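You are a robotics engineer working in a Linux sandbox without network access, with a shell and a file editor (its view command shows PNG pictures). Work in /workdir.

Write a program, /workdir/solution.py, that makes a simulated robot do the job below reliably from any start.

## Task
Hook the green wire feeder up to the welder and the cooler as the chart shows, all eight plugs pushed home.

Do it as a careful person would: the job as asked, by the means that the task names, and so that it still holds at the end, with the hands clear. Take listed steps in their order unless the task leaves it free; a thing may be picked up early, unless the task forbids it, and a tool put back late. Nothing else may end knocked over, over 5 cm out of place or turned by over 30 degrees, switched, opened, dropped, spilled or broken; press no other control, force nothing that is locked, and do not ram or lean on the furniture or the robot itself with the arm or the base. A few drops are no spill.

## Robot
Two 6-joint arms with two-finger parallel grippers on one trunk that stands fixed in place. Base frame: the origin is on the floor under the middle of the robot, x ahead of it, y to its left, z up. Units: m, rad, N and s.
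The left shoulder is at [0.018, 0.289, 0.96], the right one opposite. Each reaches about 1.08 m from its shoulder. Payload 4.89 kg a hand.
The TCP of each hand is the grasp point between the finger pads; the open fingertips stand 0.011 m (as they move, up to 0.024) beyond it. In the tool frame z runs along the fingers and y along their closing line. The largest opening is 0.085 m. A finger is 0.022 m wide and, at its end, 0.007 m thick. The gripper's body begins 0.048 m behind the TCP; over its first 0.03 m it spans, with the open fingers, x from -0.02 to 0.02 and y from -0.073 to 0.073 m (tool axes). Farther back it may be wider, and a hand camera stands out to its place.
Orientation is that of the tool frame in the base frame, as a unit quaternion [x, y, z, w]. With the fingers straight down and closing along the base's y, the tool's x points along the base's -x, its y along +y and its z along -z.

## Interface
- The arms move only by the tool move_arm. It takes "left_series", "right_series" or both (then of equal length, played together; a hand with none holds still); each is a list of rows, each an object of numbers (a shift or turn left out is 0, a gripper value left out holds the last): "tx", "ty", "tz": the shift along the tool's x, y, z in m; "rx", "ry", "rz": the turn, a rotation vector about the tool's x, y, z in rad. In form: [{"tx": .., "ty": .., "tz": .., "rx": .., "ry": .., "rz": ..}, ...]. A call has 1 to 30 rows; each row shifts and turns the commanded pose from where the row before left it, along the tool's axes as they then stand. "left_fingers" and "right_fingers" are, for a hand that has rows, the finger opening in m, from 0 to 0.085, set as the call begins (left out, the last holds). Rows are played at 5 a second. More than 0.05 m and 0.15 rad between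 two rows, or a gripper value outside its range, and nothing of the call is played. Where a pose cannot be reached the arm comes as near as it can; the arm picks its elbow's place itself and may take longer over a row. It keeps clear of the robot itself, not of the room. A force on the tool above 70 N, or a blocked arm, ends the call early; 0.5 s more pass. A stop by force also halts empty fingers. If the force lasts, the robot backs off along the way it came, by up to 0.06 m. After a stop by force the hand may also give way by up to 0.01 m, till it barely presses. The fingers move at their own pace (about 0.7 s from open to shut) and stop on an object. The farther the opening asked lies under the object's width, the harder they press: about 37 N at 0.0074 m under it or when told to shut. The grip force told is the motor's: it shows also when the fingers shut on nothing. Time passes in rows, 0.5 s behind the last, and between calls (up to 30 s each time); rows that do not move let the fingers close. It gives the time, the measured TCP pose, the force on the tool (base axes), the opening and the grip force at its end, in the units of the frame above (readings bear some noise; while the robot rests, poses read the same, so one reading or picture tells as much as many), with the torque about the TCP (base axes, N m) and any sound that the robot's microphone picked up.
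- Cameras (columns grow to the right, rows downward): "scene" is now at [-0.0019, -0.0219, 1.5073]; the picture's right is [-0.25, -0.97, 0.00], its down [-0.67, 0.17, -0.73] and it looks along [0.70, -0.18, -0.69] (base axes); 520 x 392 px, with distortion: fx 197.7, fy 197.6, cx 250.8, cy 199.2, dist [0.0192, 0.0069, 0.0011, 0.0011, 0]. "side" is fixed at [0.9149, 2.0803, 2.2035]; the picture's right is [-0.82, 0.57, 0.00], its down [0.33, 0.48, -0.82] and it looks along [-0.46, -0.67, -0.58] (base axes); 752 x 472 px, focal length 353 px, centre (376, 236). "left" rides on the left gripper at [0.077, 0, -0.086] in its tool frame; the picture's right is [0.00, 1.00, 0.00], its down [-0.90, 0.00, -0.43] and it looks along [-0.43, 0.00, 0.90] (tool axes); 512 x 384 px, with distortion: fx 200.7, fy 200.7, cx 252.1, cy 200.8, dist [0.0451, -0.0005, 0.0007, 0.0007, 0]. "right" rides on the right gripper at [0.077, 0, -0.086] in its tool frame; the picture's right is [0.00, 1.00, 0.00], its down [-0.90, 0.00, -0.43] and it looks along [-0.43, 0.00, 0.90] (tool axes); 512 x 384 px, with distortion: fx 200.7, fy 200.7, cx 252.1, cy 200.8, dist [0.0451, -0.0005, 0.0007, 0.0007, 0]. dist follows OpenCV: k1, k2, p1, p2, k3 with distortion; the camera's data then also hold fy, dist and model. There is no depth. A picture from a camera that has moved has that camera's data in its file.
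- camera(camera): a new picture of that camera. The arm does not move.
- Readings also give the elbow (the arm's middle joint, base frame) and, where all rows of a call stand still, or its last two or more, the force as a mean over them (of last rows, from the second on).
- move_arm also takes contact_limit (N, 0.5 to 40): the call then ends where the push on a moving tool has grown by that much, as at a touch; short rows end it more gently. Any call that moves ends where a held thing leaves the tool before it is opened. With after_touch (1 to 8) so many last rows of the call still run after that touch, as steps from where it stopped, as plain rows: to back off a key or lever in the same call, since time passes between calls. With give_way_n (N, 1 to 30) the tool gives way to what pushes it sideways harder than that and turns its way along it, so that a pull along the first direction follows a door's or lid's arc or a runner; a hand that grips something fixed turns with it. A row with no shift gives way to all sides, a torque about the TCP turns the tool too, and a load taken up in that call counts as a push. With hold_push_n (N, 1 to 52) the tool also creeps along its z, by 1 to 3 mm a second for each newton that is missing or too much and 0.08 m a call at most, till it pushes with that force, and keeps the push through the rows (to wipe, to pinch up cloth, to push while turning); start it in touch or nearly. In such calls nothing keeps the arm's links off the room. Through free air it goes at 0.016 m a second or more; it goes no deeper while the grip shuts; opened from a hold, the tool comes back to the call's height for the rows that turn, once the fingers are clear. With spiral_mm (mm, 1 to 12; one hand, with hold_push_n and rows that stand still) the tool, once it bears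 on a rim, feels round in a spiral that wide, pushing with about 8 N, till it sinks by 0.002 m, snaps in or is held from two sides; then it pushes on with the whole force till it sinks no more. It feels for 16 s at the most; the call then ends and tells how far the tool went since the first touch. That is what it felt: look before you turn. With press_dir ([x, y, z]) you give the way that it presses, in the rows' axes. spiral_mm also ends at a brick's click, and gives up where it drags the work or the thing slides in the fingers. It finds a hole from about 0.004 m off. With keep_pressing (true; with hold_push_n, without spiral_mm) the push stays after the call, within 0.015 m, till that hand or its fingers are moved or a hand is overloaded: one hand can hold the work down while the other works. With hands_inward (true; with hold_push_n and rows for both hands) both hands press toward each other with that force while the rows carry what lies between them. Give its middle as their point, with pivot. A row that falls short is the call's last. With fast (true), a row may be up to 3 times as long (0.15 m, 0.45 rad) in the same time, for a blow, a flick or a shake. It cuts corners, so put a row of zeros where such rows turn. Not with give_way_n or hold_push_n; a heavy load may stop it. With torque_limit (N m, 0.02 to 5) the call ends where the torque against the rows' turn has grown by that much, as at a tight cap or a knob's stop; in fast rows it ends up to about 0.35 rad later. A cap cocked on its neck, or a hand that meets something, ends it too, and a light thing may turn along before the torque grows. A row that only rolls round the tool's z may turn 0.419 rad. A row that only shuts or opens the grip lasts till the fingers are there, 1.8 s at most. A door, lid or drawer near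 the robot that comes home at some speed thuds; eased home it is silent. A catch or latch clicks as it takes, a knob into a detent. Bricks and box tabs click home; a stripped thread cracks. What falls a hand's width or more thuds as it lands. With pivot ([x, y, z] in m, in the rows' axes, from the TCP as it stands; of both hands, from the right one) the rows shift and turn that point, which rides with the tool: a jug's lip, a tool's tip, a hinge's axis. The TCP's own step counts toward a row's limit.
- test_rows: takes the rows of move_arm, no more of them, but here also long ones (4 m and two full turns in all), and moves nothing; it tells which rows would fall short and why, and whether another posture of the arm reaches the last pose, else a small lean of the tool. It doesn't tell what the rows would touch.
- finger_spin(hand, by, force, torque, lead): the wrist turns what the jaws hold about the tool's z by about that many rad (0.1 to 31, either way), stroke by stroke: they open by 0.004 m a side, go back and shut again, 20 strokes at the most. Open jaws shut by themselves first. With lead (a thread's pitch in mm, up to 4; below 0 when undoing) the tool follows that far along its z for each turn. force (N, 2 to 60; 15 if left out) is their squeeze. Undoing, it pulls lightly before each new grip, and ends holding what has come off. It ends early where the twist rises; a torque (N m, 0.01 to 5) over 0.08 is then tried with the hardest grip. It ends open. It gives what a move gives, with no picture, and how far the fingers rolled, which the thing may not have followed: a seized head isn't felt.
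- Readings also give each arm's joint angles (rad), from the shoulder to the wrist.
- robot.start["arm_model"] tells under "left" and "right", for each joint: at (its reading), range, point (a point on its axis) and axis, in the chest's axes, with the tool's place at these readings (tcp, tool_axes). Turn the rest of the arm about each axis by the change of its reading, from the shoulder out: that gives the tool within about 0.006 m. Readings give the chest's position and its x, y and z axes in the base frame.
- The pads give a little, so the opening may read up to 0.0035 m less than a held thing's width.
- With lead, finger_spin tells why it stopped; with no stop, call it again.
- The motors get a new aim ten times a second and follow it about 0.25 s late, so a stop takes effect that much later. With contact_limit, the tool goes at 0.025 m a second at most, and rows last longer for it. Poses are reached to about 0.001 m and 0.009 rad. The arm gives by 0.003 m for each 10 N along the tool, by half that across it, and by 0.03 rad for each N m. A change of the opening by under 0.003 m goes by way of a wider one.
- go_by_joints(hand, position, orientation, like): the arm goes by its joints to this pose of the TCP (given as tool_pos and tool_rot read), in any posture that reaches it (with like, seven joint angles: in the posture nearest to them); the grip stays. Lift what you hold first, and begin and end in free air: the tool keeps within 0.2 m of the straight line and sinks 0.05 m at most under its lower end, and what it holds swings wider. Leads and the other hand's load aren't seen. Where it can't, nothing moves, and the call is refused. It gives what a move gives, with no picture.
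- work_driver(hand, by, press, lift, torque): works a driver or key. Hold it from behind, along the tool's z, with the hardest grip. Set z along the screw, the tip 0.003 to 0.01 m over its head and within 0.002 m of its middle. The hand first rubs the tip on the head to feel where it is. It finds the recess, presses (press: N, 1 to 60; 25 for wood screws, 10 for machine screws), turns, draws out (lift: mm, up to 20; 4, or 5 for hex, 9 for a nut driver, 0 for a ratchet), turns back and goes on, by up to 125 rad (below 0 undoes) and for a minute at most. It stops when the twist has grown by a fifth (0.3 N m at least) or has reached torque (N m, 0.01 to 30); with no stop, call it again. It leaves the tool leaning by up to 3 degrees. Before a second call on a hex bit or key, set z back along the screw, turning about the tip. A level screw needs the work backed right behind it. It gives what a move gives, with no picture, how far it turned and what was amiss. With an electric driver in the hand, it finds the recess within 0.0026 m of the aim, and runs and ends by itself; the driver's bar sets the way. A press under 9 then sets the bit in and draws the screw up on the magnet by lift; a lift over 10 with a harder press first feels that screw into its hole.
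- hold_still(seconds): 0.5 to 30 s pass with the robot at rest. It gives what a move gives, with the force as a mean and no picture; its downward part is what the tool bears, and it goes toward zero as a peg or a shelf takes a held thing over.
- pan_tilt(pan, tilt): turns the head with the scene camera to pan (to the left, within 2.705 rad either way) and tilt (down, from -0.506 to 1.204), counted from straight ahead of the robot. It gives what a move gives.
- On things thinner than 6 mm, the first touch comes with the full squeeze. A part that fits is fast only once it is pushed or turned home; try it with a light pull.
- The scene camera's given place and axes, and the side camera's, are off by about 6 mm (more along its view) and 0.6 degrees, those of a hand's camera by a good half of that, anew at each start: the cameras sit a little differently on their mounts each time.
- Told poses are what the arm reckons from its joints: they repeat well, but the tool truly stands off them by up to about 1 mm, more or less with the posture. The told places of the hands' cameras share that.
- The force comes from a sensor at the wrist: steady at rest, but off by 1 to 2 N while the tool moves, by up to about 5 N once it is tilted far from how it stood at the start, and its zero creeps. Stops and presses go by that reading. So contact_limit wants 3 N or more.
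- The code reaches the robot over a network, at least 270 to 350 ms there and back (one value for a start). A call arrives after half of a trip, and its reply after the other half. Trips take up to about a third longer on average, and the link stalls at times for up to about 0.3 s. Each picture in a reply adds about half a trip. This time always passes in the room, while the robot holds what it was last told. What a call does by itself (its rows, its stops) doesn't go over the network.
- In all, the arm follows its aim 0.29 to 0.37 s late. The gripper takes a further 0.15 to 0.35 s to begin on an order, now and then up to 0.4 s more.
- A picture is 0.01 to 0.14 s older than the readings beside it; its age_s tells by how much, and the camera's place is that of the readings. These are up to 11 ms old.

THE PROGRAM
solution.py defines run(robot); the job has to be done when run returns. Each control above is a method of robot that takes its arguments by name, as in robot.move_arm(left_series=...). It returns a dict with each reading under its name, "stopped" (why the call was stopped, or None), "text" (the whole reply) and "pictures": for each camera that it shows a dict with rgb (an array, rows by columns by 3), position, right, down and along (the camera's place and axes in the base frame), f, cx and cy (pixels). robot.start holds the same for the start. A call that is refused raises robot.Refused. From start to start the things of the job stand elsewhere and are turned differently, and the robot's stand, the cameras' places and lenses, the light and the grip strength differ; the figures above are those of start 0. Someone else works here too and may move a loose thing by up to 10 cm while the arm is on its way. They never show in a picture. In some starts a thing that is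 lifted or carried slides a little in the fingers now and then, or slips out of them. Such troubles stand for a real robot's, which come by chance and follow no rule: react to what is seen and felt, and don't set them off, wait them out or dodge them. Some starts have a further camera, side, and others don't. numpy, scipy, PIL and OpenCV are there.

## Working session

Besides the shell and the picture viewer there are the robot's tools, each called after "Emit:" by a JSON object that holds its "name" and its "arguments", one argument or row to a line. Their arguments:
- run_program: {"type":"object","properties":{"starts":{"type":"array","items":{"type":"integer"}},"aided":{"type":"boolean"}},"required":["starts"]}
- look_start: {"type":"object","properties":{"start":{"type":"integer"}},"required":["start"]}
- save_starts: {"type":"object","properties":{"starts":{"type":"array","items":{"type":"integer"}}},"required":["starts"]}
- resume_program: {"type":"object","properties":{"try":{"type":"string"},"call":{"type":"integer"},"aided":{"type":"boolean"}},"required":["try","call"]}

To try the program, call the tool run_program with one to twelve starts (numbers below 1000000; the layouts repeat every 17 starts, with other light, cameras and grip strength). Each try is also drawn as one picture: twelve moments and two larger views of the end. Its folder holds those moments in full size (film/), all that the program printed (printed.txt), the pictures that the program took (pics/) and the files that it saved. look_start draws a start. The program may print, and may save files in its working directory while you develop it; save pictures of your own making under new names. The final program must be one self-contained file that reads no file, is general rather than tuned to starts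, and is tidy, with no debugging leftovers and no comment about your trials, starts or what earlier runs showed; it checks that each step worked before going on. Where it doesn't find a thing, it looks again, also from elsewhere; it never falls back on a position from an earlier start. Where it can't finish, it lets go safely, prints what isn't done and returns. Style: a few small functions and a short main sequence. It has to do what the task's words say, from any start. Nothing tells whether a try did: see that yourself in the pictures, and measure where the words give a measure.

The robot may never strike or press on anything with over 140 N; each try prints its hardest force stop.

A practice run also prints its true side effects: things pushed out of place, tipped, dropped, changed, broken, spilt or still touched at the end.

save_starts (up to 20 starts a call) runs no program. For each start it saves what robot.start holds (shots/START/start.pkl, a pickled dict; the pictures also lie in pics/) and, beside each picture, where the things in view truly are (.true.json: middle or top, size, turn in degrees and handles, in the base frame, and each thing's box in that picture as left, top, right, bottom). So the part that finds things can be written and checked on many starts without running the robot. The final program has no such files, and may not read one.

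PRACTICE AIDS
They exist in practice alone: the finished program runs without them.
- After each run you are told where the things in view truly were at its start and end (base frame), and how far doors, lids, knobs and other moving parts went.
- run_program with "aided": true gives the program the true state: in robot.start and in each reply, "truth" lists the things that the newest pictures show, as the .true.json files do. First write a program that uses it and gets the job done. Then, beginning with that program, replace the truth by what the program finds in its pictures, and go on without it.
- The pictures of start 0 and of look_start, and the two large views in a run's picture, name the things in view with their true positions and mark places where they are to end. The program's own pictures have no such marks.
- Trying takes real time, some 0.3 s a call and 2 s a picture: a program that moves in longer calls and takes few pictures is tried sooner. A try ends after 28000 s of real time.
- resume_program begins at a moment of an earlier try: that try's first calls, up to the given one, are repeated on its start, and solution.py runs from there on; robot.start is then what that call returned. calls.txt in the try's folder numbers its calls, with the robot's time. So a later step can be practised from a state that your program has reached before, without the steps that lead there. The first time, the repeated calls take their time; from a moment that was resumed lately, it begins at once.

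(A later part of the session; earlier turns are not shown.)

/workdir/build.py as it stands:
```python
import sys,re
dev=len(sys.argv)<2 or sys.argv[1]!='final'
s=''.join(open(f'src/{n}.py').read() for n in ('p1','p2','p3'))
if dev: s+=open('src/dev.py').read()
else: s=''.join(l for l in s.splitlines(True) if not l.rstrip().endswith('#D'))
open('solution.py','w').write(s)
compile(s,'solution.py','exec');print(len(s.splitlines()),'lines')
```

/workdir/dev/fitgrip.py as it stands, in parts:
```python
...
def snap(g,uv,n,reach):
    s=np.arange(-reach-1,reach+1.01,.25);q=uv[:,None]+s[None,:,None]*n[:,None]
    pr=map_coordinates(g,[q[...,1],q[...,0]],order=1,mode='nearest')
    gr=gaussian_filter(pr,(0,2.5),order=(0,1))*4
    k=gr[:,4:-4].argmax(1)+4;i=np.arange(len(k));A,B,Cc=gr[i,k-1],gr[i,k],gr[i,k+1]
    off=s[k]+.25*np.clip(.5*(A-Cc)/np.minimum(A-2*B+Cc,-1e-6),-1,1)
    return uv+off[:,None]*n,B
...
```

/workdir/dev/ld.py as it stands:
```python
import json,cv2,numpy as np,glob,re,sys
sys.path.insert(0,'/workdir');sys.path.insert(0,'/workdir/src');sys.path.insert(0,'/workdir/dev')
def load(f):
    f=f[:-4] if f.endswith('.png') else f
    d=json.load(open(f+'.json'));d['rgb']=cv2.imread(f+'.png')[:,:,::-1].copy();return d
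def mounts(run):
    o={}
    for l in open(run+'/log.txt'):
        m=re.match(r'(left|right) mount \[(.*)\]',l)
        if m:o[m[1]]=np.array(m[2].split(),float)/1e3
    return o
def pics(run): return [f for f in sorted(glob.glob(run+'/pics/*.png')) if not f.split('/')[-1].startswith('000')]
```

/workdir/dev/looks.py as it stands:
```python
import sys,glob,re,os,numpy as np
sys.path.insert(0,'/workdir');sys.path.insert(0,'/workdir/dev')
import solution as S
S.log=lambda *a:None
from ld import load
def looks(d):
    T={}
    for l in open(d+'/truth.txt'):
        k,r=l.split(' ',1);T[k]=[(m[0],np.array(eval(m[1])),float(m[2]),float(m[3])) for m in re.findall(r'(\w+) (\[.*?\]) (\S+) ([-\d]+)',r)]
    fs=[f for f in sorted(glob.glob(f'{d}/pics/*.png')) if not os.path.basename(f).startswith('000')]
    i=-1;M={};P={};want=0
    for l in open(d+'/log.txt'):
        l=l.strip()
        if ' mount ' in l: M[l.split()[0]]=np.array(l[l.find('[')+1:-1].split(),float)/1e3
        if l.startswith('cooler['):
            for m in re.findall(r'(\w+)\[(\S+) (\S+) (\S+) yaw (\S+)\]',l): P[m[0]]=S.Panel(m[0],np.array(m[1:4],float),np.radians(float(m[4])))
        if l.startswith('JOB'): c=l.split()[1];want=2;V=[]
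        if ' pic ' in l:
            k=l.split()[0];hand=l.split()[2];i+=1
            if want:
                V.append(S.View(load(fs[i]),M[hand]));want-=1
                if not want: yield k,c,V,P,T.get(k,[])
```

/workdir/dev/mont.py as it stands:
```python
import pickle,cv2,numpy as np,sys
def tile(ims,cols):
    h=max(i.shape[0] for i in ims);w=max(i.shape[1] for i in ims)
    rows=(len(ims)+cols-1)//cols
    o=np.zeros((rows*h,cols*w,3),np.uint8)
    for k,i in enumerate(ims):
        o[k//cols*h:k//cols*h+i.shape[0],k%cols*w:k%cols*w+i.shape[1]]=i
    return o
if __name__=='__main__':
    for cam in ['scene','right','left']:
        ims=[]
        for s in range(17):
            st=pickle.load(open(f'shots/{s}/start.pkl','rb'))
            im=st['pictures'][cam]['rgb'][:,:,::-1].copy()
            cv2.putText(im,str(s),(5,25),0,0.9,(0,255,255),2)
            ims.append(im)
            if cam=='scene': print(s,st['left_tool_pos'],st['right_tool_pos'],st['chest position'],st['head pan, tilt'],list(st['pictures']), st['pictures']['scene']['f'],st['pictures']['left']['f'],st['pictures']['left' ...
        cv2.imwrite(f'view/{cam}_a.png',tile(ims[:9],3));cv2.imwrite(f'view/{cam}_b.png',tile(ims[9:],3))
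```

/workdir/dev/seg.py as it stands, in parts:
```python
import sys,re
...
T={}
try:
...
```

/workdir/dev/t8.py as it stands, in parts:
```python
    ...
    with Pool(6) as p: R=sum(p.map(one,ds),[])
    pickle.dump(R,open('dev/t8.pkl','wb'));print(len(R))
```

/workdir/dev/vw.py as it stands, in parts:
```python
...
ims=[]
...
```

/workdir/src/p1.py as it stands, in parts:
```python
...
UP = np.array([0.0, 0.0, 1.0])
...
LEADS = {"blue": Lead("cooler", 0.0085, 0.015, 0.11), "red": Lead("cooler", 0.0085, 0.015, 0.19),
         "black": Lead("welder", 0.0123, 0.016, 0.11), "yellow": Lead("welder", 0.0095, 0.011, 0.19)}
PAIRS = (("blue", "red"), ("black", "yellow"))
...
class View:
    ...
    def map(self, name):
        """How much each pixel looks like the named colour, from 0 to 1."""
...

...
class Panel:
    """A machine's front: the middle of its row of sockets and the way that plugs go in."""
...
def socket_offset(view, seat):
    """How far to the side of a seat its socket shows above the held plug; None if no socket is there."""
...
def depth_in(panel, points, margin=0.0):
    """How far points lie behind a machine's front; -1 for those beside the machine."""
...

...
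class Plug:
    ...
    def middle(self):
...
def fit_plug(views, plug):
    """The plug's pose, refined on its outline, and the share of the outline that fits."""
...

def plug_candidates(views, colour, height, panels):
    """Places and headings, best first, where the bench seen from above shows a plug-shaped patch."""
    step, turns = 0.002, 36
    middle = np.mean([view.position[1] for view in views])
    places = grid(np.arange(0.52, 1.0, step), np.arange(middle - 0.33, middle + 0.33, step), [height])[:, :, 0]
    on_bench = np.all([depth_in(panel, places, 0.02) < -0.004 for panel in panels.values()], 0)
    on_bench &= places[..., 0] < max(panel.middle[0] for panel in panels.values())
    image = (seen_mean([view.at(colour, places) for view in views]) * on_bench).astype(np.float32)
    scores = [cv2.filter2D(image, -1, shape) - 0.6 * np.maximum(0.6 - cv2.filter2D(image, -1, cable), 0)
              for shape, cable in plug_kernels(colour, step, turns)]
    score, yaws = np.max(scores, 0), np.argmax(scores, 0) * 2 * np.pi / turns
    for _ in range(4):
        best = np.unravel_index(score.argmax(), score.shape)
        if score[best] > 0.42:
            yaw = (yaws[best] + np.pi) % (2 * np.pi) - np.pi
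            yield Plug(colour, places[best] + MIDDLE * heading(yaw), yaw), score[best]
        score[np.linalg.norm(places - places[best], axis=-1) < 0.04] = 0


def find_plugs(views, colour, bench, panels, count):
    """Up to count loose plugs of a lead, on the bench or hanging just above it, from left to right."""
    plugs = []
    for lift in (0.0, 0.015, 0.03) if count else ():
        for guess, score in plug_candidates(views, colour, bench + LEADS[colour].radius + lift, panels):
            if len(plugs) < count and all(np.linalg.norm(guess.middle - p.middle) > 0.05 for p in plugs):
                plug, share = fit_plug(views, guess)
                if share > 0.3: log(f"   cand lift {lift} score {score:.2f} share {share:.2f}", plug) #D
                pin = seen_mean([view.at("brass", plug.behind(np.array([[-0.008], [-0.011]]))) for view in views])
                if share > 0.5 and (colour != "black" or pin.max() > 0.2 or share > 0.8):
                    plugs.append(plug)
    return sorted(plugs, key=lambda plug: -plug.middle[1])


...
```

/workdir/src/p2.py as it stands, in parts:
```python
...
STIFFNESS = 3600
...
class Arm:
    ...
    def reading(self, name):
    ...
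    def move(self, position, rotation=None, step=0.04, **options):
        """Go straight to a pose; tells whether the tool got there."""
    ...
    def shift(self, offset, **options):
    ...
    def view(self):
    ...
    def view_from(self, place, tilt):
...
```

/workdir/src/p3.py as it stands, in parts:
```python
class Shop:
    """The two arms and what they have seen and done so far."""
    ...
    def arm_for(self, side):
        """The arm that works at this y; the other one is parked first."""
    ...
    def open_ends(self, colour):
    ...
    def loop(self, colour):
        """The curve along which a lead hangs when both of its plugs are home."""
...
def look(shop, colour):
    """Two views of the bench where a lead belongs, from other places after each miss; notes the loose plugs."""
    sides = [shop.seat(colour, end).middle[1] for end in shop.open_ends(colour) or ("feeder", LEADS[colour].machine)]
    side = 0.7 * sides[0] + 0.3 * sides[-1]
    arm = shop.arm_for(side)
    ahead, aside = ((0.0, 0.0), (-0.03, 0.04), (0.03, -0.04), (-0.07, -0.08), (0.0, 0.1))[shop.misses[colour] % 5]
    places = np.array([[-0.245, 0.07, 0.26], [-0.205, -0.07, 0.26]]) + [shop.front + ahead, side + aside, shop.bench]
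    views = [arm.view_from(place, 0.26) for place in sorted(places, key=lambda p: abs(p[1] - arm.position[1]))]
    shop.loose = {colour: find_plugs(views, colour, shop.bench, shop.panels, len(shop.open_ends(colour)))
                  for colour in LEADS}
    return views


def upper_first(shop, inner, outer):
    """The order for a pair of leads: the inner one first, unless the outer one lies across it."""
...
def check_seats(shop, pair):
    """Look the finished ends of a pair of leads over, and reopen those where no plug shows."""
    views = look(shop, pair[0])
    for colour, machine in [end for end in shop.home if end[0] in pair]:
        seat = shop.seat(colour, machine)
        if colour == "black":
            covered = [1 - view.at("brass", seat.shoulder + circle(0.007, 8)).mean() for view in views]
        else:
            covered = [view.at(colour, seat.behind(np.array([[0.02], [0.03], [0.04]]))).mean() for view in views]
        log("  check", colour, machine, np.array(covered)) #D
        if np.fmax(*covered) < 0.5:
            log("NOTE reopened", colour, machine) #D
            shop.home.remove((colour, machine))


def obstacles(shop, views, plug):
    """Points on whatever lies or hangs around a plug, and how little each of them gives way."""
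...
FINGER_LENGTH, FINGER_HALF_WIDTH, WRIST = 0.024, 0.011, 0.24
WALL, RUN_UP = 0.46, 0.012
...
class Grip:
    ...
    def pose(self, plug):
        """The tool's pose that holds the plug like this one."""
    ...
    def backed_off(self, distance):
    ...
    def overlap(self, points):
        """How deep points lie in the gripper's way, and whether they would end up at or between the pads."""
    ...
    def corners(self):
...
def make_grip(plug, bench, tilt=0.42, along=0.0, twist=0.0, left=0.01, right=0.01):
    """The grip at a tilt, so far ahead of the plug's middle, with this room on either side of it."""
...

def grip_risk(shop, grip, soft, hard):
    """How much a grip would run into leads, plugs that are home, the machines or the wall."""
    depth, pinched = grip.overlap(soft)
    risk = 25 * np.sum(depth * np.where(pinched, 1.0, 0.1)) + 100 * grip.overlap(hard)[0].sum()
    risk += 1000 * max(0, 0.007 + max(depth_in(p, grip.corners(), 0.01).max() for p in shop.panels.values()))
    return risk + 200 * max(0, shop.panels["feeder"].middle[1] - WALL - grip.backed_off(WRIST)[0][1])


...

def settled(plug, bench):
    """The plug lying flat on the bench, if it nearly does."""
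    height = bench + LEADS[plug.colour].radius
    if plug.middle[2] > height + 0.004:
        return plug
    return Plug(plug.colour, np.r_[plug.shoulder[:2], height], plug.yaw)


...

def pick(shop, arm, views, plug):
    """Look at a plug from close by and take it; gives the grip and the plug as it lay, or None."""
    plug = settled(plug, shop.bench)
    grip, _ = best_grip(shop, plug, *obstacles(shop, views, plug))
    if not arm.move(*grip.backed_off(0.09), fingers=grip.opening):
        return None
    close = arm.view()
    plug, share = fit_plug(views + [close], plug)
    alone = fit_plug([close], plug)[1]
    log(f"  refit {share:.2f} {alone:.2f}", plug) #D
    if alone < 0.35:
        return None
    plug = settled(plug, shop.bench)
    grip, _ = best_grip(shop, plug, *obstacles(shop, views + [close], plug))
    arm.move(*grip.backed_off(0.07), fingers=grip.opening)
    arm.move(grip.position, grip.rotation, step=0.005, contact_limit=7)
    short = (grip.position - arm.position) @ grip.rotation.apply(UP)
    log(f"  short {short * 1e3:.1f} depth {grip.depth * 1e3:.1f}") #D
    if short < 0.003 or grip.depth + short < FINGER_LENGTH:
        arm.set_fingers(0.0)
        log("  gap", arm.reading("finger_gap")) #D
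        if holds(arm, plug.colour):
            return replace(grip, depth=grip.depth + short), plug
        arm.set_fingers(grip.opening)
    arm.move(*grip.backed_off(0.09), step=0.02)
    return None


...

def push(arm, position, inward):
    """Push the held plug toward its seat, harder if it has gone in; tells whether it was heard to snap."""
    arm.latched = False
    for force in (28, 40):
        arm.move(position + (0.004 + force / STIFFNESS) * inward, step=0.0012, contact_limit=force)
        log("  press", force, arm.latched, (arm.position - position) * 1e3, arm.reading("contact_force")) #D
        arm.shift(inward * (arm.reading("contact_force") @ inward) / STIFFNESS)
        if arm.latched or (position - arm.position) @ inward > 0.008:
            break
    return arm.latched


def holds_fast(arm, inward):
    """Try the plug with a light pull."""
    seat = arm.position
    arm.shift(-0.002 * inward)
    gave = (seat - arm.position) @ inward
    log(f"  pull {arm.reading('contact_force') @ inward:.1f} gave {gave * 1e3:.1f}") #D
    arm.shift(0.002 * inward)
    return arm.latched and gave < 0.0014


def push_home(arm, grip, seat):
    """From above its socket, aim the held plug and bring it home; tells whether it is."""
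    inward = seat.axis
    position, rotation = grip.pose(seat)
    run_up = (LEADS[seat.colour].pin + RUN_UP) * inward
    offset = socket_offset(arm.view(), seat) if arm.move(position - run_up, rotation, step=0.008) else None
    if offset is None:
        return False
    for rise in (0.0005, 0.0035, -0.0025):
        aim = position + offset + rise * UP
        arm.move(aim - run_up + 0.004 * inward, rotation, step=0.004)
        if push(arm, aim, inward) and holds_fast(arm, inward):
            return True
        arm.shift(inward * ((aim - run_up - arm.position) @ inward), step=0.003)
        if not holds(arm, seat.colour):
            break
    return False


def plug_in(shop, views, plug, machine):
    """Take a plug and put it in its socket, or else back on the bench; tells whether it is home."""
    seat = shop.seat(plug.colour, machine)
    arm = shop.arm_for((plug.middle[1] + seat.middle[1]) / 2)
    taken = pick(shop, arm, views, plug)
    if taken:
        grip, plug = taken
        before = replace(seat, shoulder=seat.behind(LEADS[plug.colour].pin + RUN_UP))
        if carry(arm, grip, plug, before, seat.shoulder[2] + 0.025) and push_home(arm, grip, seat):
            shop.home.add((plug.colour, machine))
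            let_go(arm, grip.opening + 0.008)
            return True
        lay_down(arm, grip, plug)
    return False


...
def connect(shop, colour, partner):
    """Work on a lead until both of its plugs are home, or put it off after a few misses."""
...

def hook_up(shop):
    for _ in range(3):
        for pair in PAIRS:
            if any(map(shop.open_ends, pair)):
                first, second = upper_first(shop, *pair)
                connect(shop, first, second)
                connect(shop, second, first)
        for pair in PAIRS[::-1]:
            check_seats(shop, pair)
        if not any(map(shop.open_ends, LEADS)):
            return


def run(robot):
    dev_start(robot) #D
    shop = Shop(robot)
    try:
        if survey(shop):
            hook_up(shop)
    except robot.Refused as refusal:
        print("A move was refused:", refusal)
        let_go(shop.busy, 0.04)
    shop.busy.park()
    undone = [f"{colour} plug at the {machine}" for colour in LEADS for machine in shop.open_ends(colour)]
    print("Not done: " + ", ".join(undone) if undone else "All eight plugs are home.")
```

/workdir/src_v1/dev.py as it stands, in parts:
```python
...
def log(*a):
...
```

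```bash
cd /workdir && cat > dev/t9.py <<'E'
from looks import *
import pickle
for d in sorted(glob.glob('runs/01[02]*')):
    l=[l for l in open(d+'/log.txt') if l.startswith('cooler[')][0]
    class R: start={}
    shop=S.Shop(R)
    shop.panels={m[0]:S.Panel(m[0],np.array(m[1:4],float),np.radians(float(m[4]))) for m in re.findall(r'(\w+)\[(\S+) (\S+) (\S+) yaw (\S+)\]',l)}
    o=d[5:]
    for c,m in (('blue','cooler'),('black','welder'),('blue','feeder'),('black','feeder')):
        seat=shop.seat(c,m);o+=f' {c}/{m}'
        for lean,al in ((.42,0),(.72,-.014)):
            g=S.make_grip(S.settled(S.replace(seat,shoulder=seat.shoulder-0.062*S.UP),shop.bench),shop.bench,lean,al)
            g.position,g.rotation=g.pose(seat)
            o+=' %.0f'%(-1e3*max(S.depth_in(p,g.corners(),0.01).max() for p in shop.panels.values()))
    print(o)
R=pickle.load(open('dev/t8.pkl','rb'))
f=lambda r:' '.join(x if isinstance(x,str) else f'{x:.3g}' for x in r)
for r in R:
    if not r[14] and r[11]==2 and r[6]>0.5 and (r[3]!='black' or r[7]>0.2 and r[4]<0.02): print(f(r))
E
python dev/t9.py
```

```text
010_start1 blue/cooler 17 34 black/welder 15 31 blue/feeder 17 34 black/feeder 15 31
010_start11 blue/cooler 17 34 black/welder 15 31 blue/feeder 17 34 black/feeder 15 31
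010_start14 blue/cooler 17 34 black/welder 15 31 blue/feeder 17 34 black/feeder 15 31
010_start15 blue/cooler 10 34 black/welder -10 19 blue/feeder 17 34 black/feeder 15 31
010_start3 blue/cooler -25 3 black/welder -22 4 blue/feeder 17 34 black/feeder 15 31
010_start5 blue/cooler 17 34 black/welder 15 31 blue/feeder 17 34 black/feeder 15 31
010_start8 blue/cooler 17 34 black/welder -0 24 blue/feeder 17 34 black/feeder 15 31
010_start9 blue/cooler -1 34 black/welder 15 31 blue/feeder 17 34 black/feeder 15 31
012_start1 blue/cooler 17 34 black/welder 15 31 blue/feeder 17 34 black/feeder 15 31
012_start10 blue/cooler 17 34 black/welder 6 31 blue/feeder 17 34 black/feeder 15 31
012_start12 blue/cooler 9 34 black/welder -22 8 blue/feeder 17 34 black/feeder 15 31
012_start15 blue/cooler 10 34 black/welder -10 19 blue/feeder 17 34 black/feeder 15 31
012_start2 blue/cooler 17 34 black/welder 15 31 blue/feeder 17 34 black/feeder 15 31
012_start3 blue/cooler -26 2 black/welder -21 4 blue/feeder 17 34 black/feeder 15 31
012_start4 blue/cooler 15 34 black/welder 15 31 blue/feeder 17 34 black/feeder 15 31
012_start7 blue/cooler 17 34 black/welder -0 29 blue/feeder 17 34 black/feeder 15 31
010_start1 #60 red red 0.015 0.449 0.583 0.471 0 0 0.0552 2 0.0305 2.22 0 0.847 -0.0317
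010_start3 #327 yellow black 0.015 0.458 0.621 0.207 0.202 0.989 0.9 2 0.017 -110 0 0.905 -0.495
010_start9 #140 yellow yellow 0.03 0.427 0.583 0.179 0 0.402 1 2 0.0256 -1.64 0 0.822 -0.568
012_start1 #154 yellow yellow 0.03 0.456 0.559 0.0655 0.00221 0.461 0.588 2 0.0321 10.3 0 0.735 -0.4
012_start10 #150 yellow yellow 0.03 0.495 0.556 0.0559 0.00316 0.5 0.889 2 0.029 23.1 0 0.779 -0.564
012_start12 #200 yellow yellow 0.03 0.579 0.581 0.559 0 0.372 1 2 0.0306 -23.8 0 0.797 -0.547
012_start3 #328 yellow black 0.015 0.452 0.552 0.295 0.189 0.992 0.889 2 0.0156 -105 0 0.907 -0.496
012_start4 #160 yellow yellow 0.03 0.584 0.656 0.00354 0 0.499 0.555 2 0.0327 18 0 0.753 -0.556
```

```bash
cd /workdir && python - <<'E'
p=open('src/p3.py').read()
def sub(a,b,new):
    global p
    i=p.index(a);j=p.index(b,i) if b else len(p)
    p=p[:i]+new+p[j:]
def rep(a,b):
    global p
    assert a in p,a
    p=p.replace(a,b)
sub('def grip_risk','def settled','''def clearance(shop, grip):
    return -max(depth_in(panel, grip.corners(), 0.01).max() for panel in shop.panels.values())


def grip_risk(shop, grip, goal, soft, hard):
    """How much a grip would run into leads, plugs that are home, the wall or, here or at the goal, a machine."""
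    depth, pinched = grip.overlap(soft)
    position, rotation = grip.pose(goal)
    return (25 * np.sum(depth * np.where(pinched, 1.0, 0.1)) + 100 * grip.overlap(hard)[0].sum()
            + 200 * max(0, shop.panels["feeder"].middle[1] - WALL - grip.backed_off(WRIST)[0][1])
            + 1000 * max(0, 0.005 - clearance(shop, grip))
            + 300 * max(0, -0.005 - clearance(shop, replace(grip, position=position, rotation=rotation))))


def best_grip(shop, views, plug, goal):
    """Of the grips near the plain one, that with the least risk; None if each would meet a machine."""
    soft, hard = obstacles(shop, views, plug)
    choices = []
    for lean, along, twist, left, right in product((0.42, 0.34, 0.52, 0.62, 0.72), (0.0, 0.006, -0.008, -0.014),
                                                   (0.0, 0.22, -0.22), *[(0.01, 0.004)] * 2):
        grip = make_grip(plug, shop.bench, lean + plug.pitch, along, twist, left, right)
        if (not twist or left + right > 0.01) and clearance(shop, grip) > -0.005:
            fuss = 3 * abs(lean - 0.42) + 50 * abs(along) + 3 * abs(twist) + 50 * (0.02 - left - right)
            choices.append((grip_risk(shop, grip, goal, soft, hard) + fuss, grip))
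            choices[-1] += ((lean, along, twist, left, right), fuss) #D
    if choices: c = min(choices, key=lambda choice: choice[0]); log(f"  grip {c[2]} risk {c[0] - c[3]:.1f} soft {len(soft)}") #D
    else: log("NOTE nogrip") #D
    return min(choices, key=lambda choice: choice[0])[1] if choices else None


''')
sub('def pick','    arm.move(*grip.backed_off(0.07)','''def pick(shop, arm, views, plug, goal):
    """Look at a plug from close by and take it; gives the grip and the plug as it lay, or None."""
    grip = best_grip(shop, views, settled(plug, shop.bench), goal)
    if not (grip and arm.move(*grip.backed_off(0.09), fingers=grip.opening)):
        return None
    views = views + [arm.view()]
    plug = settled(fit_plug(views, plug)[0], shop.bench)
    grip = best_grip(shop, views, plug, goal) if fit_plug(views[-1:], plug)[1] > 0.35 else None
    log(f"  refit 1.00 {fit_plug(views[-1:], plug)[1]:.2f}", plug) #D
    if not grip:
        return None
''')
rep("taken = pick(shop, arm, views, plug)\n    if taken:\n        grip, plug","taken = pick(shop, arm, views, plug, seat)\n    if taken:\n        grip, plug")
rep("taken = pick(shop, arm, views, plug)\n","taken = pick(shop, arm, views, plug, goal)\n")
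sub('def push(','def holds_fast','''def push(arm, position, inward):
    """Push the held plug toward its seat, harder if it has gone in; tells whether it was heard to snap."""
    arm.latched = False
    for force, start in ((28, position), (40, None)):
        goal = (arm.position if start is None else start) + (0.004 + force / STIFFNESS) * inward
        arm.move(goal, step=0.0012, contact_limit=force)
        log("  press", force, arm.latched, (arm.position - position) * 1e3, arm.reading("contact_force")) #D
        arm.shift(inward * (arm.reading("contact_force") @ inward) / STIFFNESS)
        if arm.latched or (position - arm.position) @ inward > 0.008:
            break
    return arm.latched


''')
rep('''    offset = socket_offset(arm.view(), seat) if arm.move(position - run_up, rotation, step=0.008) else None
''','''    in_front = arm.move(position - run_up - 0.006 * UP, rotation, step=0.008)
    offset = socket_offset(arm.view(), seat) if in_front else None
''')
rep("for rise in (0.0005, 0.0035, -0.0025):","for rise in (0.0005, 0.0035, -0.003):")
rep('''    views = look(shop, pair[0])
    for colour, machine in''','''    side = shop.loop(pair[0])[:, 1].mean()
    views = [shop.arm_for(side).view_from([shop.front - 0.28, side + aside, shop.bench + 0.26], 0.64)
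             for aside in (-0.06, 0.06)]
    for colour, machine in''')
rep('''shop.open_ends(colour) or ("feeder", LEADS[colour].machine)]''','''shop.open_ends(colour)]''')
sub('def hook_up','def run','''def hook_up(shop):
    """Go over the leads in rounds. At first the later lead of a pair waits, as it would cover the other's plugs."""
    for patient in (True, True, False, False):
        for pair in PAIRS:
            first, second = upper_first(shop, *pair)
            connect(shop, first, second)
            if not (patient and shop.open_ends(first)):
                connect(shop, second, first)
        for pair in PAIRS[::-1]:
            check_seats(shop, pair)
        if not any(map(shop.open_ends, LEADS)):
            return


''')
open('src/p3.py','w').write(p)
p=open('src/p1.py').read()
rep('''def plug_candidates(views, colour, height, panels):''','''def plug_candidates(views, colour, height, panels, margin):''')
rep("depth_in(panel, places, 0.02) < -0.004","depth_in(panel, places, 0.02) < -margin")
rep('''        for guess, score in plug_candidates(views, colour, bench + LEADS[colour].radius + lift, panels):''','''        margin = 0.004 + lift * (colour == "black")
        for guess, score in plug_candidates(views, colour, bench + LEADS[colour].radius + lift, panels, margin):''')
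rep('''(colour != "black" or pin.max() > 0.2 or share > 0.8)''','''(colour != "black" or share > 0.64 and pin.max() > 0.2)''')
open('src/p1.py','w').write(p)
E
python build.py
```

```text
960 lines
```

Emit:
{"name": "run_program", "arguments": {
  "starts": [3,13,16,21,29,32,18,25],
  "aided": true
}}

```text
start 3: the program ran to its end; ended at 518 s after 219 calls; force stops 0; side effects: none; picture: runs/013_start3/film.png
truly, at the start (base frame, m): black power lead middle [0.722, -0.385, 0.747]; black plug middle [0.792, -0.304, 0.752], turned -75.0 degrees; black plug middle [0.823, -0.42, 0.752], turned -75.0 degrees; yellow control lead middle [0.652, -0.383, 0.744]; yellow plug middle [0.744, -0.228, 0.749], turned -77.0 degrees; yellow plug middle [0.803, -0.481, 0.749], turned -77.0 degrees; blue hose middle [0.725, 0.007, 0.745]; blue plug middle [0.788, 0.094, 0.748], turned -70.0 degrees; blue plug middle [0.829, -0.019, 0.748], turned -70.0 degrees; red hose middle [0.687, 0.044, 0.745]; red plug middle [0.816, 0.166, 0.748], turned -91.0 degrees; red plug middle [0.81, -0.084, 0.748], turned -91.0 degrees
truly, at the end (base frame, m): black power lead middle [0.801, -0.305, 0.793]; black plug middle [0.872, -0.256, 0.802], turned -93.0 degrees; black plug middle [0.908, -0.356, 0.801], turned -98.0 degrees; yellow control lead middle [0.755, -0.296, 0.771]; yellow plug middle [0.87, -0.187, 0.802], turned -90.0 degrees; yellow plug middle [0.893, -0.419, 0.801], turned -101.0 degrees; blue hose middle [0.802, -0.009, 0.793]; blue plug middle [0.909, 0.044, 0.801], turned -75.0 degrees; blue plug middle [0.872, -0.054, 0.802], turned -87.0 degrees; red hose middle [0.751, -0.021, 0.782]; red plug middle [0.888, 0.106, 0.801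], turned -73.0 degrees; red plug middle [0.872, -0.12, 0.801], turned -88.0 degrees
All eight plugs are home.

start 13: the program ran to its end; ended at 506 s after 219 calls; force stops 0; side effects: none; picture: runs/013_start13/film.png
truly, at the start (base frame, m): black power lead middle [0.702, -0.361, 0.747]; black plug middle [0.788, -0.298, 0.752], turned -88.0 degrees; black plug middle [0.792, -0.418, 0.752], turned -88.0 degrees; yellow control lead middle [0.694, -0.379, 0.744]; yellow plug middle [0.823, -0.251, 0.749], turned -91.0 degrees; yellow plug middle [0.817, -0.511, 0.749], turned -91.0 degrees; blue hose middle [0.697, 0.032, 0.745]; blue plug middle [0.775, 0.105, 0.748], turned -81.0 degrees; blue plug middle [0.793, -0.014, 0.748], turned -81.0 degrees; red hose middle [0.655, 0.062, 0.745]; red plug middle [0.802, 0.162, 0.748], turned -101.0 degrees; red plug middle [0.756, -0.084, 0.748], turned -100.0 degrees
truly, at the end (base frame, m): black power lead middle [0.783, -0.311, 0.793]; black plug middle [0.872, -0.256, 0.802], turned -91.0 degrees; black plug middle [0.872, -0.369, 0.801], turned -89.0 degrees; yellow control lead middle [0.746, -0.31, 0.773]; yellow plug middle [0.87, -0.187, 0.802], turned -90.0 degrees; yellow plug middle [0.87, -0.435, 0.801], turned -90.0 degrees; blue hose middle [0.798, 0.001, 0.796]; blue plug middle [0.902, 0.06, 0.801], turned -80.0 degrees; blue plug middle [0.872, -0.054, 0.802], turned -88.0 degrees; red hose middle [0.752, -0.007, 0.783]; red plug middle [0.888, 0.123, 0.801], turned -78.0 degrees; red plug middle [0.872, -0.119, 0.801], turned -89.0 degrees
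All eight plugs are home.

start 16: the program ran to its end; ended at 478 s after 200 calls; force stops 0; side effects: none; picture: runs/013_start16/film.png
truly, at the start (base frame, m): black power lead middle [0.702, -0.418, 0.747]; black plug middle [0.773, -0.338, 0.752], turned -76.0 degrees; black plug middle [0.802, -0.455, 0.752], turned -76.0 degrees; yellow control lead middle [0.654, -0.381, 0.744]; yellow plug middle [0.773, -0.245, 0.749], turned -87.0 degrees; yellow plug middle [0.785, -0.505, 0.749], turned -87.0 degrees; blue hose middle [0.706, -0.036, 0.745]; blue plug middle [0.795, 0.023, 0.748], turned -91.0 degrees; blue plug middle [0.793, -0.098, 0.748], turned -91.0 degrees; red hose middle [0.681, -0.005, 0.745]; red plug middle [0.824, 0.101, 0.748], turned -98.0 degrees; red plug middle [0.79, -0.146, 0.748], turned -98.0 degrees
truly, at the end (base frame, m): black power lead middle [0.782, -0.366, 0.795]; black plug middle [0.878, -0.313, 0.802], turned -88.0 degrees; black plug middle [0.865, -0.424, 0.801], turned -90.0 degrees; yellow control lead middle [0.741, -0.366, 0.773]; yellow plug middle [0.871, -0.244, 0.802], turned -86.0 degrees; yellow plug middle [0.861, -0.489, 0.802], turned -92.0 degrees; blue hose middle [0.783, -0.046, 0.796]; blue plug middle [0.877, 0.019, 0.801], turned -89.0 degrees; blue plug middle [0.864, -0.11, 0.802], turned -88.0 degrees; red hose middle [0.748, -0.049, 0.785]; red plug middle [0.875, 0.085, 0.801], turned -89.0 degrees; red plug middle [0.868, -0.176, 0.801], turned -87.0 degrees
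All eight plugs are home.

start 21: the program ran to its end; ended at 558 s after 258 calls; force stops 0; side effects: none; picture: runs/013_start21/film.png
truly, at the start (base frame, m): black power lead middle [0.702, -0.453, 0.747]; black plug middle [0.781, -0.38, 0.752], turned -82.0 degrees; black plug middle [0.799, -0.499, 0.752], turned -81.0 degrees; yellow control lead middle [0.619, -0.457, 0.742]; yellow plug middle [0.727, -0.313, 0.749], turned -83.0 degrees; yellow plug middle [0.76, -0.569, 0.749], turned -83.0 degrees; blue hose middle [0.725, -0.038, 0.745]; blue plug middle [0.831, -0.029, 0.748], turned -119.0 degrees; blue plug middle [0.773, -0.134, 0.748], turned -119.0 degrees; red hose middle [0.677, -0.084, 0.745]; red plug middle [0.81, 0.034, 0.748], turned -93.0 degrees; red plug middle [0.796, -0.216, 0.748], turned -93.0 degrees
truly, at the end (base frame, m): black power lead middle [0.765, -0.429, 0.772]; black plug middle [0.826, -0.343, 0.752], turned -73.0 degrees; black plug middle [0.873, -0.472, 0.801], turned -87.0 degrees; yellow control lead middle [0.75, -0.413, 0.772]; yellow plug middle [0.869, -0.287, 0.801], turned -90.0 degrees; yellow plug middle [0.874, -0.537, 0.802], turned -87.0 degrees; blue hose middle [0.793, -0.092, 0.797]; blue plug middle [0.892, -0.029, 0.802], turned -84.0 degrees; blue plug middle [0.872, -0.153, 0.802], turned -89.0 degrees; red hose middle [0.752, -0.097, 0.784]; red plug middle [0.884, 0.035, 0.801], turned -83.0 degrees; red plug middle [0.872, -0.219, 0.801], turned -90.0 degrees
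Not done: black plug at the feeder, black plug at the welder

start 29: the program ran to its end; ended at 487 s after 215 calls; force stops 0; side effects: none; picture: runs/013_start29/film.png
truly, at the start (base frame, m): black power lead middle [0.724, -0.46, 0.747]; black plug middle [0.775, -0.366, 0.752], turned -63.0 degrees; black plug middle [0.831, -0.472, 0.752], turned -62.0 degrees; yellow control lead middle [0.68, -0.441, 0.744]; yellow plug middle [0.804, -0.309, 0.749], turned -89.0 degrees; yellow plug middle [0.808, -0.569, 0.749], turned -89.0 degrees; blue hose middle [0.685, -0.017, 0.745]; blue plug middle [0.775, 0.041, 0.748], turned -91.0 degrees; blue plug middle [0.773, -0.079, 0.748], turned -91.0 degrees; red hose middle [0.666, 0.033, 0.745]; red plug middle [0.832, 0.096, 0.748], turned -114.0 degrees; red plug middle [0.731, -0.133, 0.748], turned -114.0 degrees
truly, at the end (base frame, m): black power lead middle [0.805, -0.363, 0.794]; black plug middle [0.872, -0.306, 0.802], turned -92.0 degrees; black plug middle [0.916, -0.41, 0.802], turned -92.0 degrees; yellow control lead middle [0.764, -0.357, 0.772]; yellow plug middle [0.87, -0.237, 0.801], turned -91.0 degrees; yellow plug middle [0.908, -0.475, 0.801], turned -94.0 degrees; blue hose middle [0.793, -0.045, 0.797]; blue plug middle [0.892, 0.02, 0.801], turned -80.0 degrees; blue plug middle [0.872, -0.104, 0.802], turned -89.0 degrees; red hose middle [0.749, -0.052, 0.784]; red plug middle [0.879, 0.084, 0.801], turned -79.0 degrees; red plug middle [0.872, -0.169, 0.801], turned -90.0 degrees
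All eight plugs are home.

start 32: the program ran to its end; ended at 702 s after 310 calls; force stops 0; side effects: none; picture: runs/013_start32/film.png
truly, at the start (base frame, m): black power lead middle [0.714, -0.336, 0.75]; black plug middle [0.8, -0.272, 0.752], turned -88.0 degrees; black plug middle [0.804, -0.394, 0.753], turned -88.0 degrees; yellow control lead middle [0.682, -0.234, 0.744]; yellow plug middle [0.794, -0.093, 0.749], turned -84.0 degrees; yellow plug middle [0.82, -0.351, 0.749], turned -85.0 degrees; blue hose middle [0.729, 0.077, 0.745]; blue plug middle [0.812, 0.144, 0.748], turned -85.0 degrees; blue plug middle [0.822, 0.024, 0.748], turned -85.0 degrees; red hose middle [0.684, 0.091, 0.745]; red plug middle [0.821, 0.204, 0.748], turned -95.0 degrees; red plug middle [0.799, -0.045, 0.748], turned -95.0 degrees
truly, at the end (base frame, m): black power lead middle [0.802, -0.264, 0.794]; black plug middle [0.872, -0.207, 0.801], turned -91.0 degrees; black plug middle [0.909, -0.306, 0.802], turned -88.0 degrees; yellow control lead middle [0.763, -0.258, 0.773]; yellow plug middle [0.87, -0.137, 0.802], turned -90.0 degrees; yellow plug middle [0.905, -0.37, 0.801], turned -91.0 degrees; blue hose middle [0.787, 0.043, 0.796]; blue plug middle [0.882, 0.101, 0.801], turned -81.0 degrees; blue plug middle [0.871, -0.005, 0.802], turned -87.0 degrees; red hose middle [0.742, 0.036, 0.783]; red plug middle [0.868, 0.165, 0.801], turned -79.0 degrees; red plug middle [0.872, -0.07, 0.801], turned -89.0 degrees
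All eight plugs are home.

start 18: the program ran to its end; ended at 456 s after 200 calls; force stops 0; side effects: none; picture: runs/013_start18/film.png
truly, at the start (base frame, m): black power lead middle [0.677, -0.288, 0.747]; black plug middle [0.776, -0.247, 0.752], turned -102.0 degrees; black plug middle [0.752, -0.365, 0.752], turned -101.0 degrees; yellow control lead middle [0.613, -0.285, 0.74]; yellow plug middle [0.735, -0.154, 0.749], turned -89.0 degrees; yellow plug middle [0.741, -0.41, 0.749], turned -89.0 degrees; blue hose middle [0.661, -0.029, 0.745]; blue plug middle [0.75, 0.03, 0.748], turned -91.0 degrees; blue plug middle [0.749, -0.09, 0.748], turned -91.0 degrees; red hose middle [0.698, 0.056, 0.748]; red plug middle [0.797, 0.214, 0.748], turned -73.0 degrees; red plug middle [0.844, -0.046, 0.748], turned -80.0 degrees
truly, at the end (base frame, m): black power lead middle [0.778, -0.262, 0.795]; black plug middle [0.869, -0.208, 0.802], turned -94.0 degrees; black plug middle [0.864, -0.326, 0.801], turned -92.0 degrees; yellow control lead middle [0.743, -0.258, 0.772]; yellow plug middle [0.87, -0.138, 0.801], turned -93.0 degrees; yellow plug middle [0.859, -0.392, 0.801], turned -92.0 degrees; blue hose middle [0.78, 0.044, 0.797]; blue plug middle [0.86, 0.107, 0.802], turned -84.0 degrees; blue plug middle [0.879, -0.006, 0.801], turned -91.0 degrees; red hose middle [0.735, 0.043, 0.787]; red plug middle [0.851, 0.172, 0.801], turned -83.0 degrees; red plug middle [0.876, -0.072, 0.801], turned -91.0 degrees
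All eight plugs are home.

start 25: the program ran to its end; ended at 494 s after 219 calls; force stops 0; side effects: none; picture: runs/013_start25/film.png
truly, at the start (base frame, m): black power lead middle [0.716, -0.425, 0.747]; black plug middle [0.754, -0.325, 0.752], turned -55.0 degrees; black plug middle [0.823, -0.423, 0.752], turned -55.0 degrees; yellow control lead middle [0.684, -0.347, 0.744]; yellow plug middle [0.822, -0.23, 0.749], turned -96.0 degrees; yellow plug middle [0.796, -0.489, 0.749], turned -96.0 degrees; blue hose middle [0.707, 0.049, 0.745]; blue plug middle [0.801, 0.1, 0.748], turned -96.0 degrees; blue plug middle [0.789, -0.02, 0.748], turned -96.0 degrees; red hose middle [0.651, 0.052, 0.745]; red plug middle [0.8, 0.149, 0.748], turned -102.0 degrees; red plug middle [0.75, -0.096, 0.748], turned -102.0 degrees
truly, at the end (base frame, m): black power lead middle [0.792, -0.304, 0.795]; black plug middle [0.872, -0.256, 0.802], turned -93.0 degrees; black plug middle [0.891, -0.357, 0.801], turned -95.0 degrees; yellow control lead middle [0.749, -0.298, 0.772]; yellow plug middle [0.87, -0.187, 0.802], turned -90.0 degrees; yellow plug middle [0.88, -0.421, 0.802], turned -98.0 degrees; blue hose middle [0.792, 0.003, 0.797]; blue plug middle [0.89, 0.059, 0.801], turned -89.0 degrees; blue plug middle [0.872, -0.054, 0.802], turned -89.0 degrees; red hose middle [0.752, 0.001, 0.785]; red plug middle [0.887, 0.124, 0.801], turned -88.0 degrees; red plug middle [0.872, -0.119, 0.801], turned -90.0 degrees
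All eight plugs are home.
```

```bash
cd /workdir && python dev/sum.py 013_start21 013_start32 | cut -c1-260; python dev/sum.py 013_start1 013_start25 013_start29 013_start3 | grep -v "P28!([-0-9.,]*)$" | cut -c1-200; grep -h "check black" runs/013*/log.txt | tr '\n' ' '; cat runs/013_start21/printed.txt
```

```text
== runs/013_start21
blue2 t51 #26 y-28 gap17 a-0.5 P28!(-2,-0.5)
blue1 t103 #46 y10 gap16 a0.5 P28!(1,0.5)
red2 t152 #66 y-3 gap17 a1.8 P28!(-0,-1.3)
red1 t198 #86 y6 gap17 a0.5 P28!(1,-0.4)
black2 t250
black2 t259
black2 t268 #118 y9 gap25 a-0.2 P28!(1,-0.3)
black1 t318 check black welder [0.428 0.447] reopened black welder
black2 t342
black2 t351
black2 t359
black2 t387
black2 t396
black2 t406
yellow2 t414 #190 y7 gap19 a1.8 P28!(1,-0.6)
yellow1 t462 #210 y-15 gap19 a0.0 P28!(1,-0.1)
black2 t521
black2 t527
black2 t534
== runs/013_start32
blue2 t49 #26 y4 gap17 a-0.5 P28!(4,-1.2)
blue1 t98 #48 y15 gap16 a0.0 P28!(1,-0.1)
red2 t152 ROOM yellow #70 y6 gap19
red2 t194 ROOM yellow #85 y-5 gap17 a1.5 P28!(2,-1.8)
red1 t241 #107 y8 gap17 a0.0 P28!(2,-0.2)
black2 t312 #135 y1 gap25 a0.5 P28!(0,0.2)
black1 t357 #155 y-10 gap23 a-0.8 P28-(-7,1.1) P40-(-6,0.0) P28-(-7,-2.9) P40-(-6,-2.1) P28-(-16,0.2)
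black1 t435 #188 y-8 gap23 a-0.8 P28-(-9,0.9) P28-(-8,-1.6) P28-(-17,0.8)
black1 t499 #217 y-7 gap23 a-0.8 P28-(-8,1.3) P40!(-1,-0.9)
yellow2 t546 #239 y3 gap19 a0.5 P28!(-1,-0.8)
yellow1 t588 #259 y17 gap19 a1.0 P28-(-13,-1.5) P28-(-12,-1.2) P28-(-10,-0.8)
yellow1 t646 #286 y0 gap19 a1.5 P28!(-3,-0.8) check black welder [0.612 0.704] check black feeder [0.56  0.632]
== runs/013_start13
black2 t282 ROOM yellow #120 y-4 gap19
yellow1 t448 #195 y-16 gap19 a0.2 P28!(5,-1.1) check black welder [0.66  0.738] check black feeder [0.679 0.707]
== runs/013_start16
== runs/013_start18
 joined True False outer first
yellow1 t398 #176 y-13 gap19 a0.5 P28!(1,-0.8) check black feeder [0.593 0.574] check black welder [0.498 0.646]
== runs/013_start25
black2 t275 ROOM yellow #120 y-7 gap19
yellow1 t438 #195 y-12 gap19 a0.0 P28!(7,-0.6) check black welder [0.493 0.585] check black feeder [0.551 0.619]
== runs/013_start29
black2 t264 ROOM yellow #116 y1 gap19
== runs/013_start3
blue2 t51 ROOM red #26 y-0 gap17
== runs/013_start32
red2 t152 ROOM yellow #70 y6 gap19
black1 t357 #155 y-10 gap23 a-0.8 P28-(-7,1.1) P40-(-6,0.0) P28-(-7,-2.9) P40-(-6,-2.1) P28-(-16,0.2)
black1 t435 #188 y-8 gap23 a-0.8 P28-(-9,0.9) P28-(-8,-1.6) P28-(-17,0.8)
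black1 t499 #217 y-7 gap23 a-0.8 P28-(-8,1.3) P40!(-1,-0.9)
yellow1 t588 #259 y17 gap19 a1.0 P28-(-13,-1.5) P28-(-12,-1.2) P28-(-10,-0.8)
yellow1 t646 #286 y0 gap19 a1.5 P28!(-3,-0.8) check black welder [0.612 0.704] check black feeder [0.56  0.632]
  check black welder [0.66  0.738]   check black feeder [0.679 0.707]   check black feeder [0.845 0.908]   check black welder [0.739 0.778]   check black feeder [0.593 0.574]   check black welder [0.498 0.646]   check black welder [0.428 0.447]   check black welder [0.493 0.585]   check black feeder [0.551 0.619]   check black welder [0.991 0.998]   check black feeder [0.992 1.   ]   check black welder [0.786 0.951]   check black feeder [0.873 0.961]   check black welder [0.612 0.704]   check black feeder [0.56  0.632] Not done: black plug at the feeder, black plug at the welder
```

```bash
cd /workdir && python dev/seg.py 013_start21 104 145 black | grep -v grip | cut -c1-170; python dev/seg.py 013_start32 153 192 black | grep -v "cand\|JOB"| cut -c1-150; python dev/seg.py 013_start32 257 282 yellow | grep -v "cand\|JOB"| cut -c1-150; python dev/vw.py 3 013_start21:106,108,134,138 013_start32:162,266
```

```text
cooler[0.9089 0.0047 0.8023 yaw 6.6] feeder[0.8932 -0.2547 0.8019 yaw -0.2] welder[0.8969 -0.5361 0.8019 yaw 2.6]
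#104 pic right black [0.781, -0.38, 0.752] 8 0; black [0.799, -0.499, 0.752] 9 0
JOB black ['feeder', 'welder'] 0 250.5
#106 pic right =
#108 pic right =
JOB black ['feeder', 'welder'] 1 258.7
#110 pic right =
#112 pic right =
JOB black ['feeder', 'welder'] 2 267.9
#114 pic right =
#116 pic right =
cand lift 0.0 score 0.42 share 0.97 black[0.7981 -0.5000 0.7508 yaw 5 pitch -8]
#118 pic right =
refit 1.00 0.83 black[0.7975 -0.4996 0.7522 yaw 9 pitch 0]
short 0.3 depth 17.6
gap 0.025
#125 pic right black [0.811, -0.352, 0.752] 10 0; black [0.844, -0.472, 0.796] 3 0
aim [-2.50000000e-01 -4.33680869e-15] 0.00
#127 t=309.3 right [0.8597, -0.4722, 0.8185] F [-3.4  1.1 -0.7] gap 0.025  29 (right hand): contact ['heard: snap']
press 28 True [ 1.123 -0.138 -0.321] [-3.4  1.1 -0.7]
pull 8.2 gave 0.1
JOB black ['feeder'] 2 317.5
#134 pic right black [0.826, -0.343, 0.752] 17 0; black [0.873, -0.472, 0.801] 3 -1
#136 pic right =
#138 pic right =
#140 pic right =
check black welder [0.428 0.447]
NOTE reopened black welder
#142 pic right =
#144 pic right =
check red feeder [1. 1.]
check red cooler [1. 1.]
check blue feeder [0.996 0.993]
check blue cooler [1. 1.]
cooler[0.8969 0.1365 0.8031 yaw 11.8] feeder[0.8942 -0.1042 0.8031 yaw -0.1] welder[0.9295 -0.3709 0.8021 yaw -0.8]
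#153 pic right black [0.857, -0.223, 0.755] -7 8; black [0.909, -0.305, 0.802] 1 0
grip (0.42, 0.0, 0.0, 0.01, 0.01) risk 0.0 soft 27
#155 pic right =
grip (0.42, 0.0, 0.0, 0.01, 0.01) risk 0.0 soft 29
refit 1.00 0.78 black[0.8550 -0.2230 0.7534 yaw -10 pitch 0]
short 1.6 depth 17.6
gap 0.023
#162 pic right black [0.845, -0.206, 0.799] 4 8; black [0.909, -0.305, 0.803] 1 1
aim [-0.75 -1.  ] 0.01
#164 t=391.8 right [0.8509, -0.2068, 0.8222] F [-5.6  0.5  0. ] gap 0.023  23 (right hand): contact []
press 28 False [-7.2  0.1  1.1] [-5.6  0.5  0. ]
#166 t=396.5 right [0.852, -0.2067, 0.8211] F [-5.1  1.   0.4] gap 0.023  13 (right hand): contact []
press 40 False [-6.1  0.2  0. ] [-5.1  1.   0.4]
#170 t=407.7 right [0.8514, -0.2067, 0.8212] F [-1.9  0.4 -3.1] gap 0.023  24 (right hand): contact []
press 28 False [-6.7  0.2 -2.9] [-1.9  0.4 -3.1]
#172 t=412.2 right [0.8524, -0.2065, 0.822] F [-6.5  0.1 -4. ] gap 0.023  12 (right hand): contact []
press 40 False [-5.7  0.4 -2.1] [-6.5  0.1 -4. ]
#176 t=422.0 right [0.8425, -0.2064, 0.8178] F [-4.7  0.9  0. ] gap 0.023  17 (right hand): contact []
press 28 False [-15.6   0.5   0.2] [-4.7  0.9  0. ]
#184 pic right black [0.857, -0.222, 0.754] -6 6; black [0.909, -0.305, 0.802] 1 0
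#186 pic right =
grip (0.42, 0.0, 0.0, 0.01, 0.01) risk 0.0 soft 13
#188 pic right =
grip (0.42, 0.0, 0.0, 0.01, 0.01) risk 0.0 soft 13
refit 1.00 0.67 black[0.8540 -0.2220 0.7534 yaw -8 pitch 0]
short -0.3 depth 17.6
gap 0.023
cooler[0.8969 0.1365 0.8031 yaw 11.8] feeder[0.8942 -0.1042 0.8031 yaw -0.1] welder[0.9295 -0.3709 0.8021 yaw -0.8]
#257 pic right yellow [0.781, -0.089, 0.749] 18 0; yellow [0.905, -0.37, 0.802] -1 -1
grip (0.72, -0.014, 0.22, 0.004, 0.01) risk 0.5 soft 1240
#259 pic right =
grip (0.72, -0.014, 0.22, 0.004, 0.01) risk 0.3 soft 904
refit 1.00 1.00 yellow[0.7791 -0.0894 0.7506 yaw 17 pitch 0]
short -0.5 depth 23.7
gap 0.019
#266 pic right yellow [0.849, -0.141, 0.796] -8 0; yellow [0.905, -0.37, 0.802] -1 -1
aim [ 1.  -1.5] 0.01
#268 t=619.9 right [0.8242, -0.1357, 0.8195] F [-2.8  1.6  0.9] gap 0.019  15 (right hand): contact []
press 28 False [-12.6   1.4  -1.5] [-2.8  1.6  0.9]
#272 t=628.8 right [0.8252, -0.1364, 0.8228] F [-1.3  1.2  0.7] gap 0.018  16 (right hand): contact []
press 28 False [-11.6   0.7  -1.2] [-1.3  1.2  0.7]
#276 t=638.1 right [0.8273, -0.1343, 0.8167] F [-0.5  0.8  0.9] gap 0.  18 (right hand): contact []
press 28 False [-9.5  2.8 -0.8] [-0.5  0.8  0.9]
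#282 pic right yellow [0.859, -0.132, 0.749] -1 0; yellow [0.905, -0.37, 0.801] -1 -1
```

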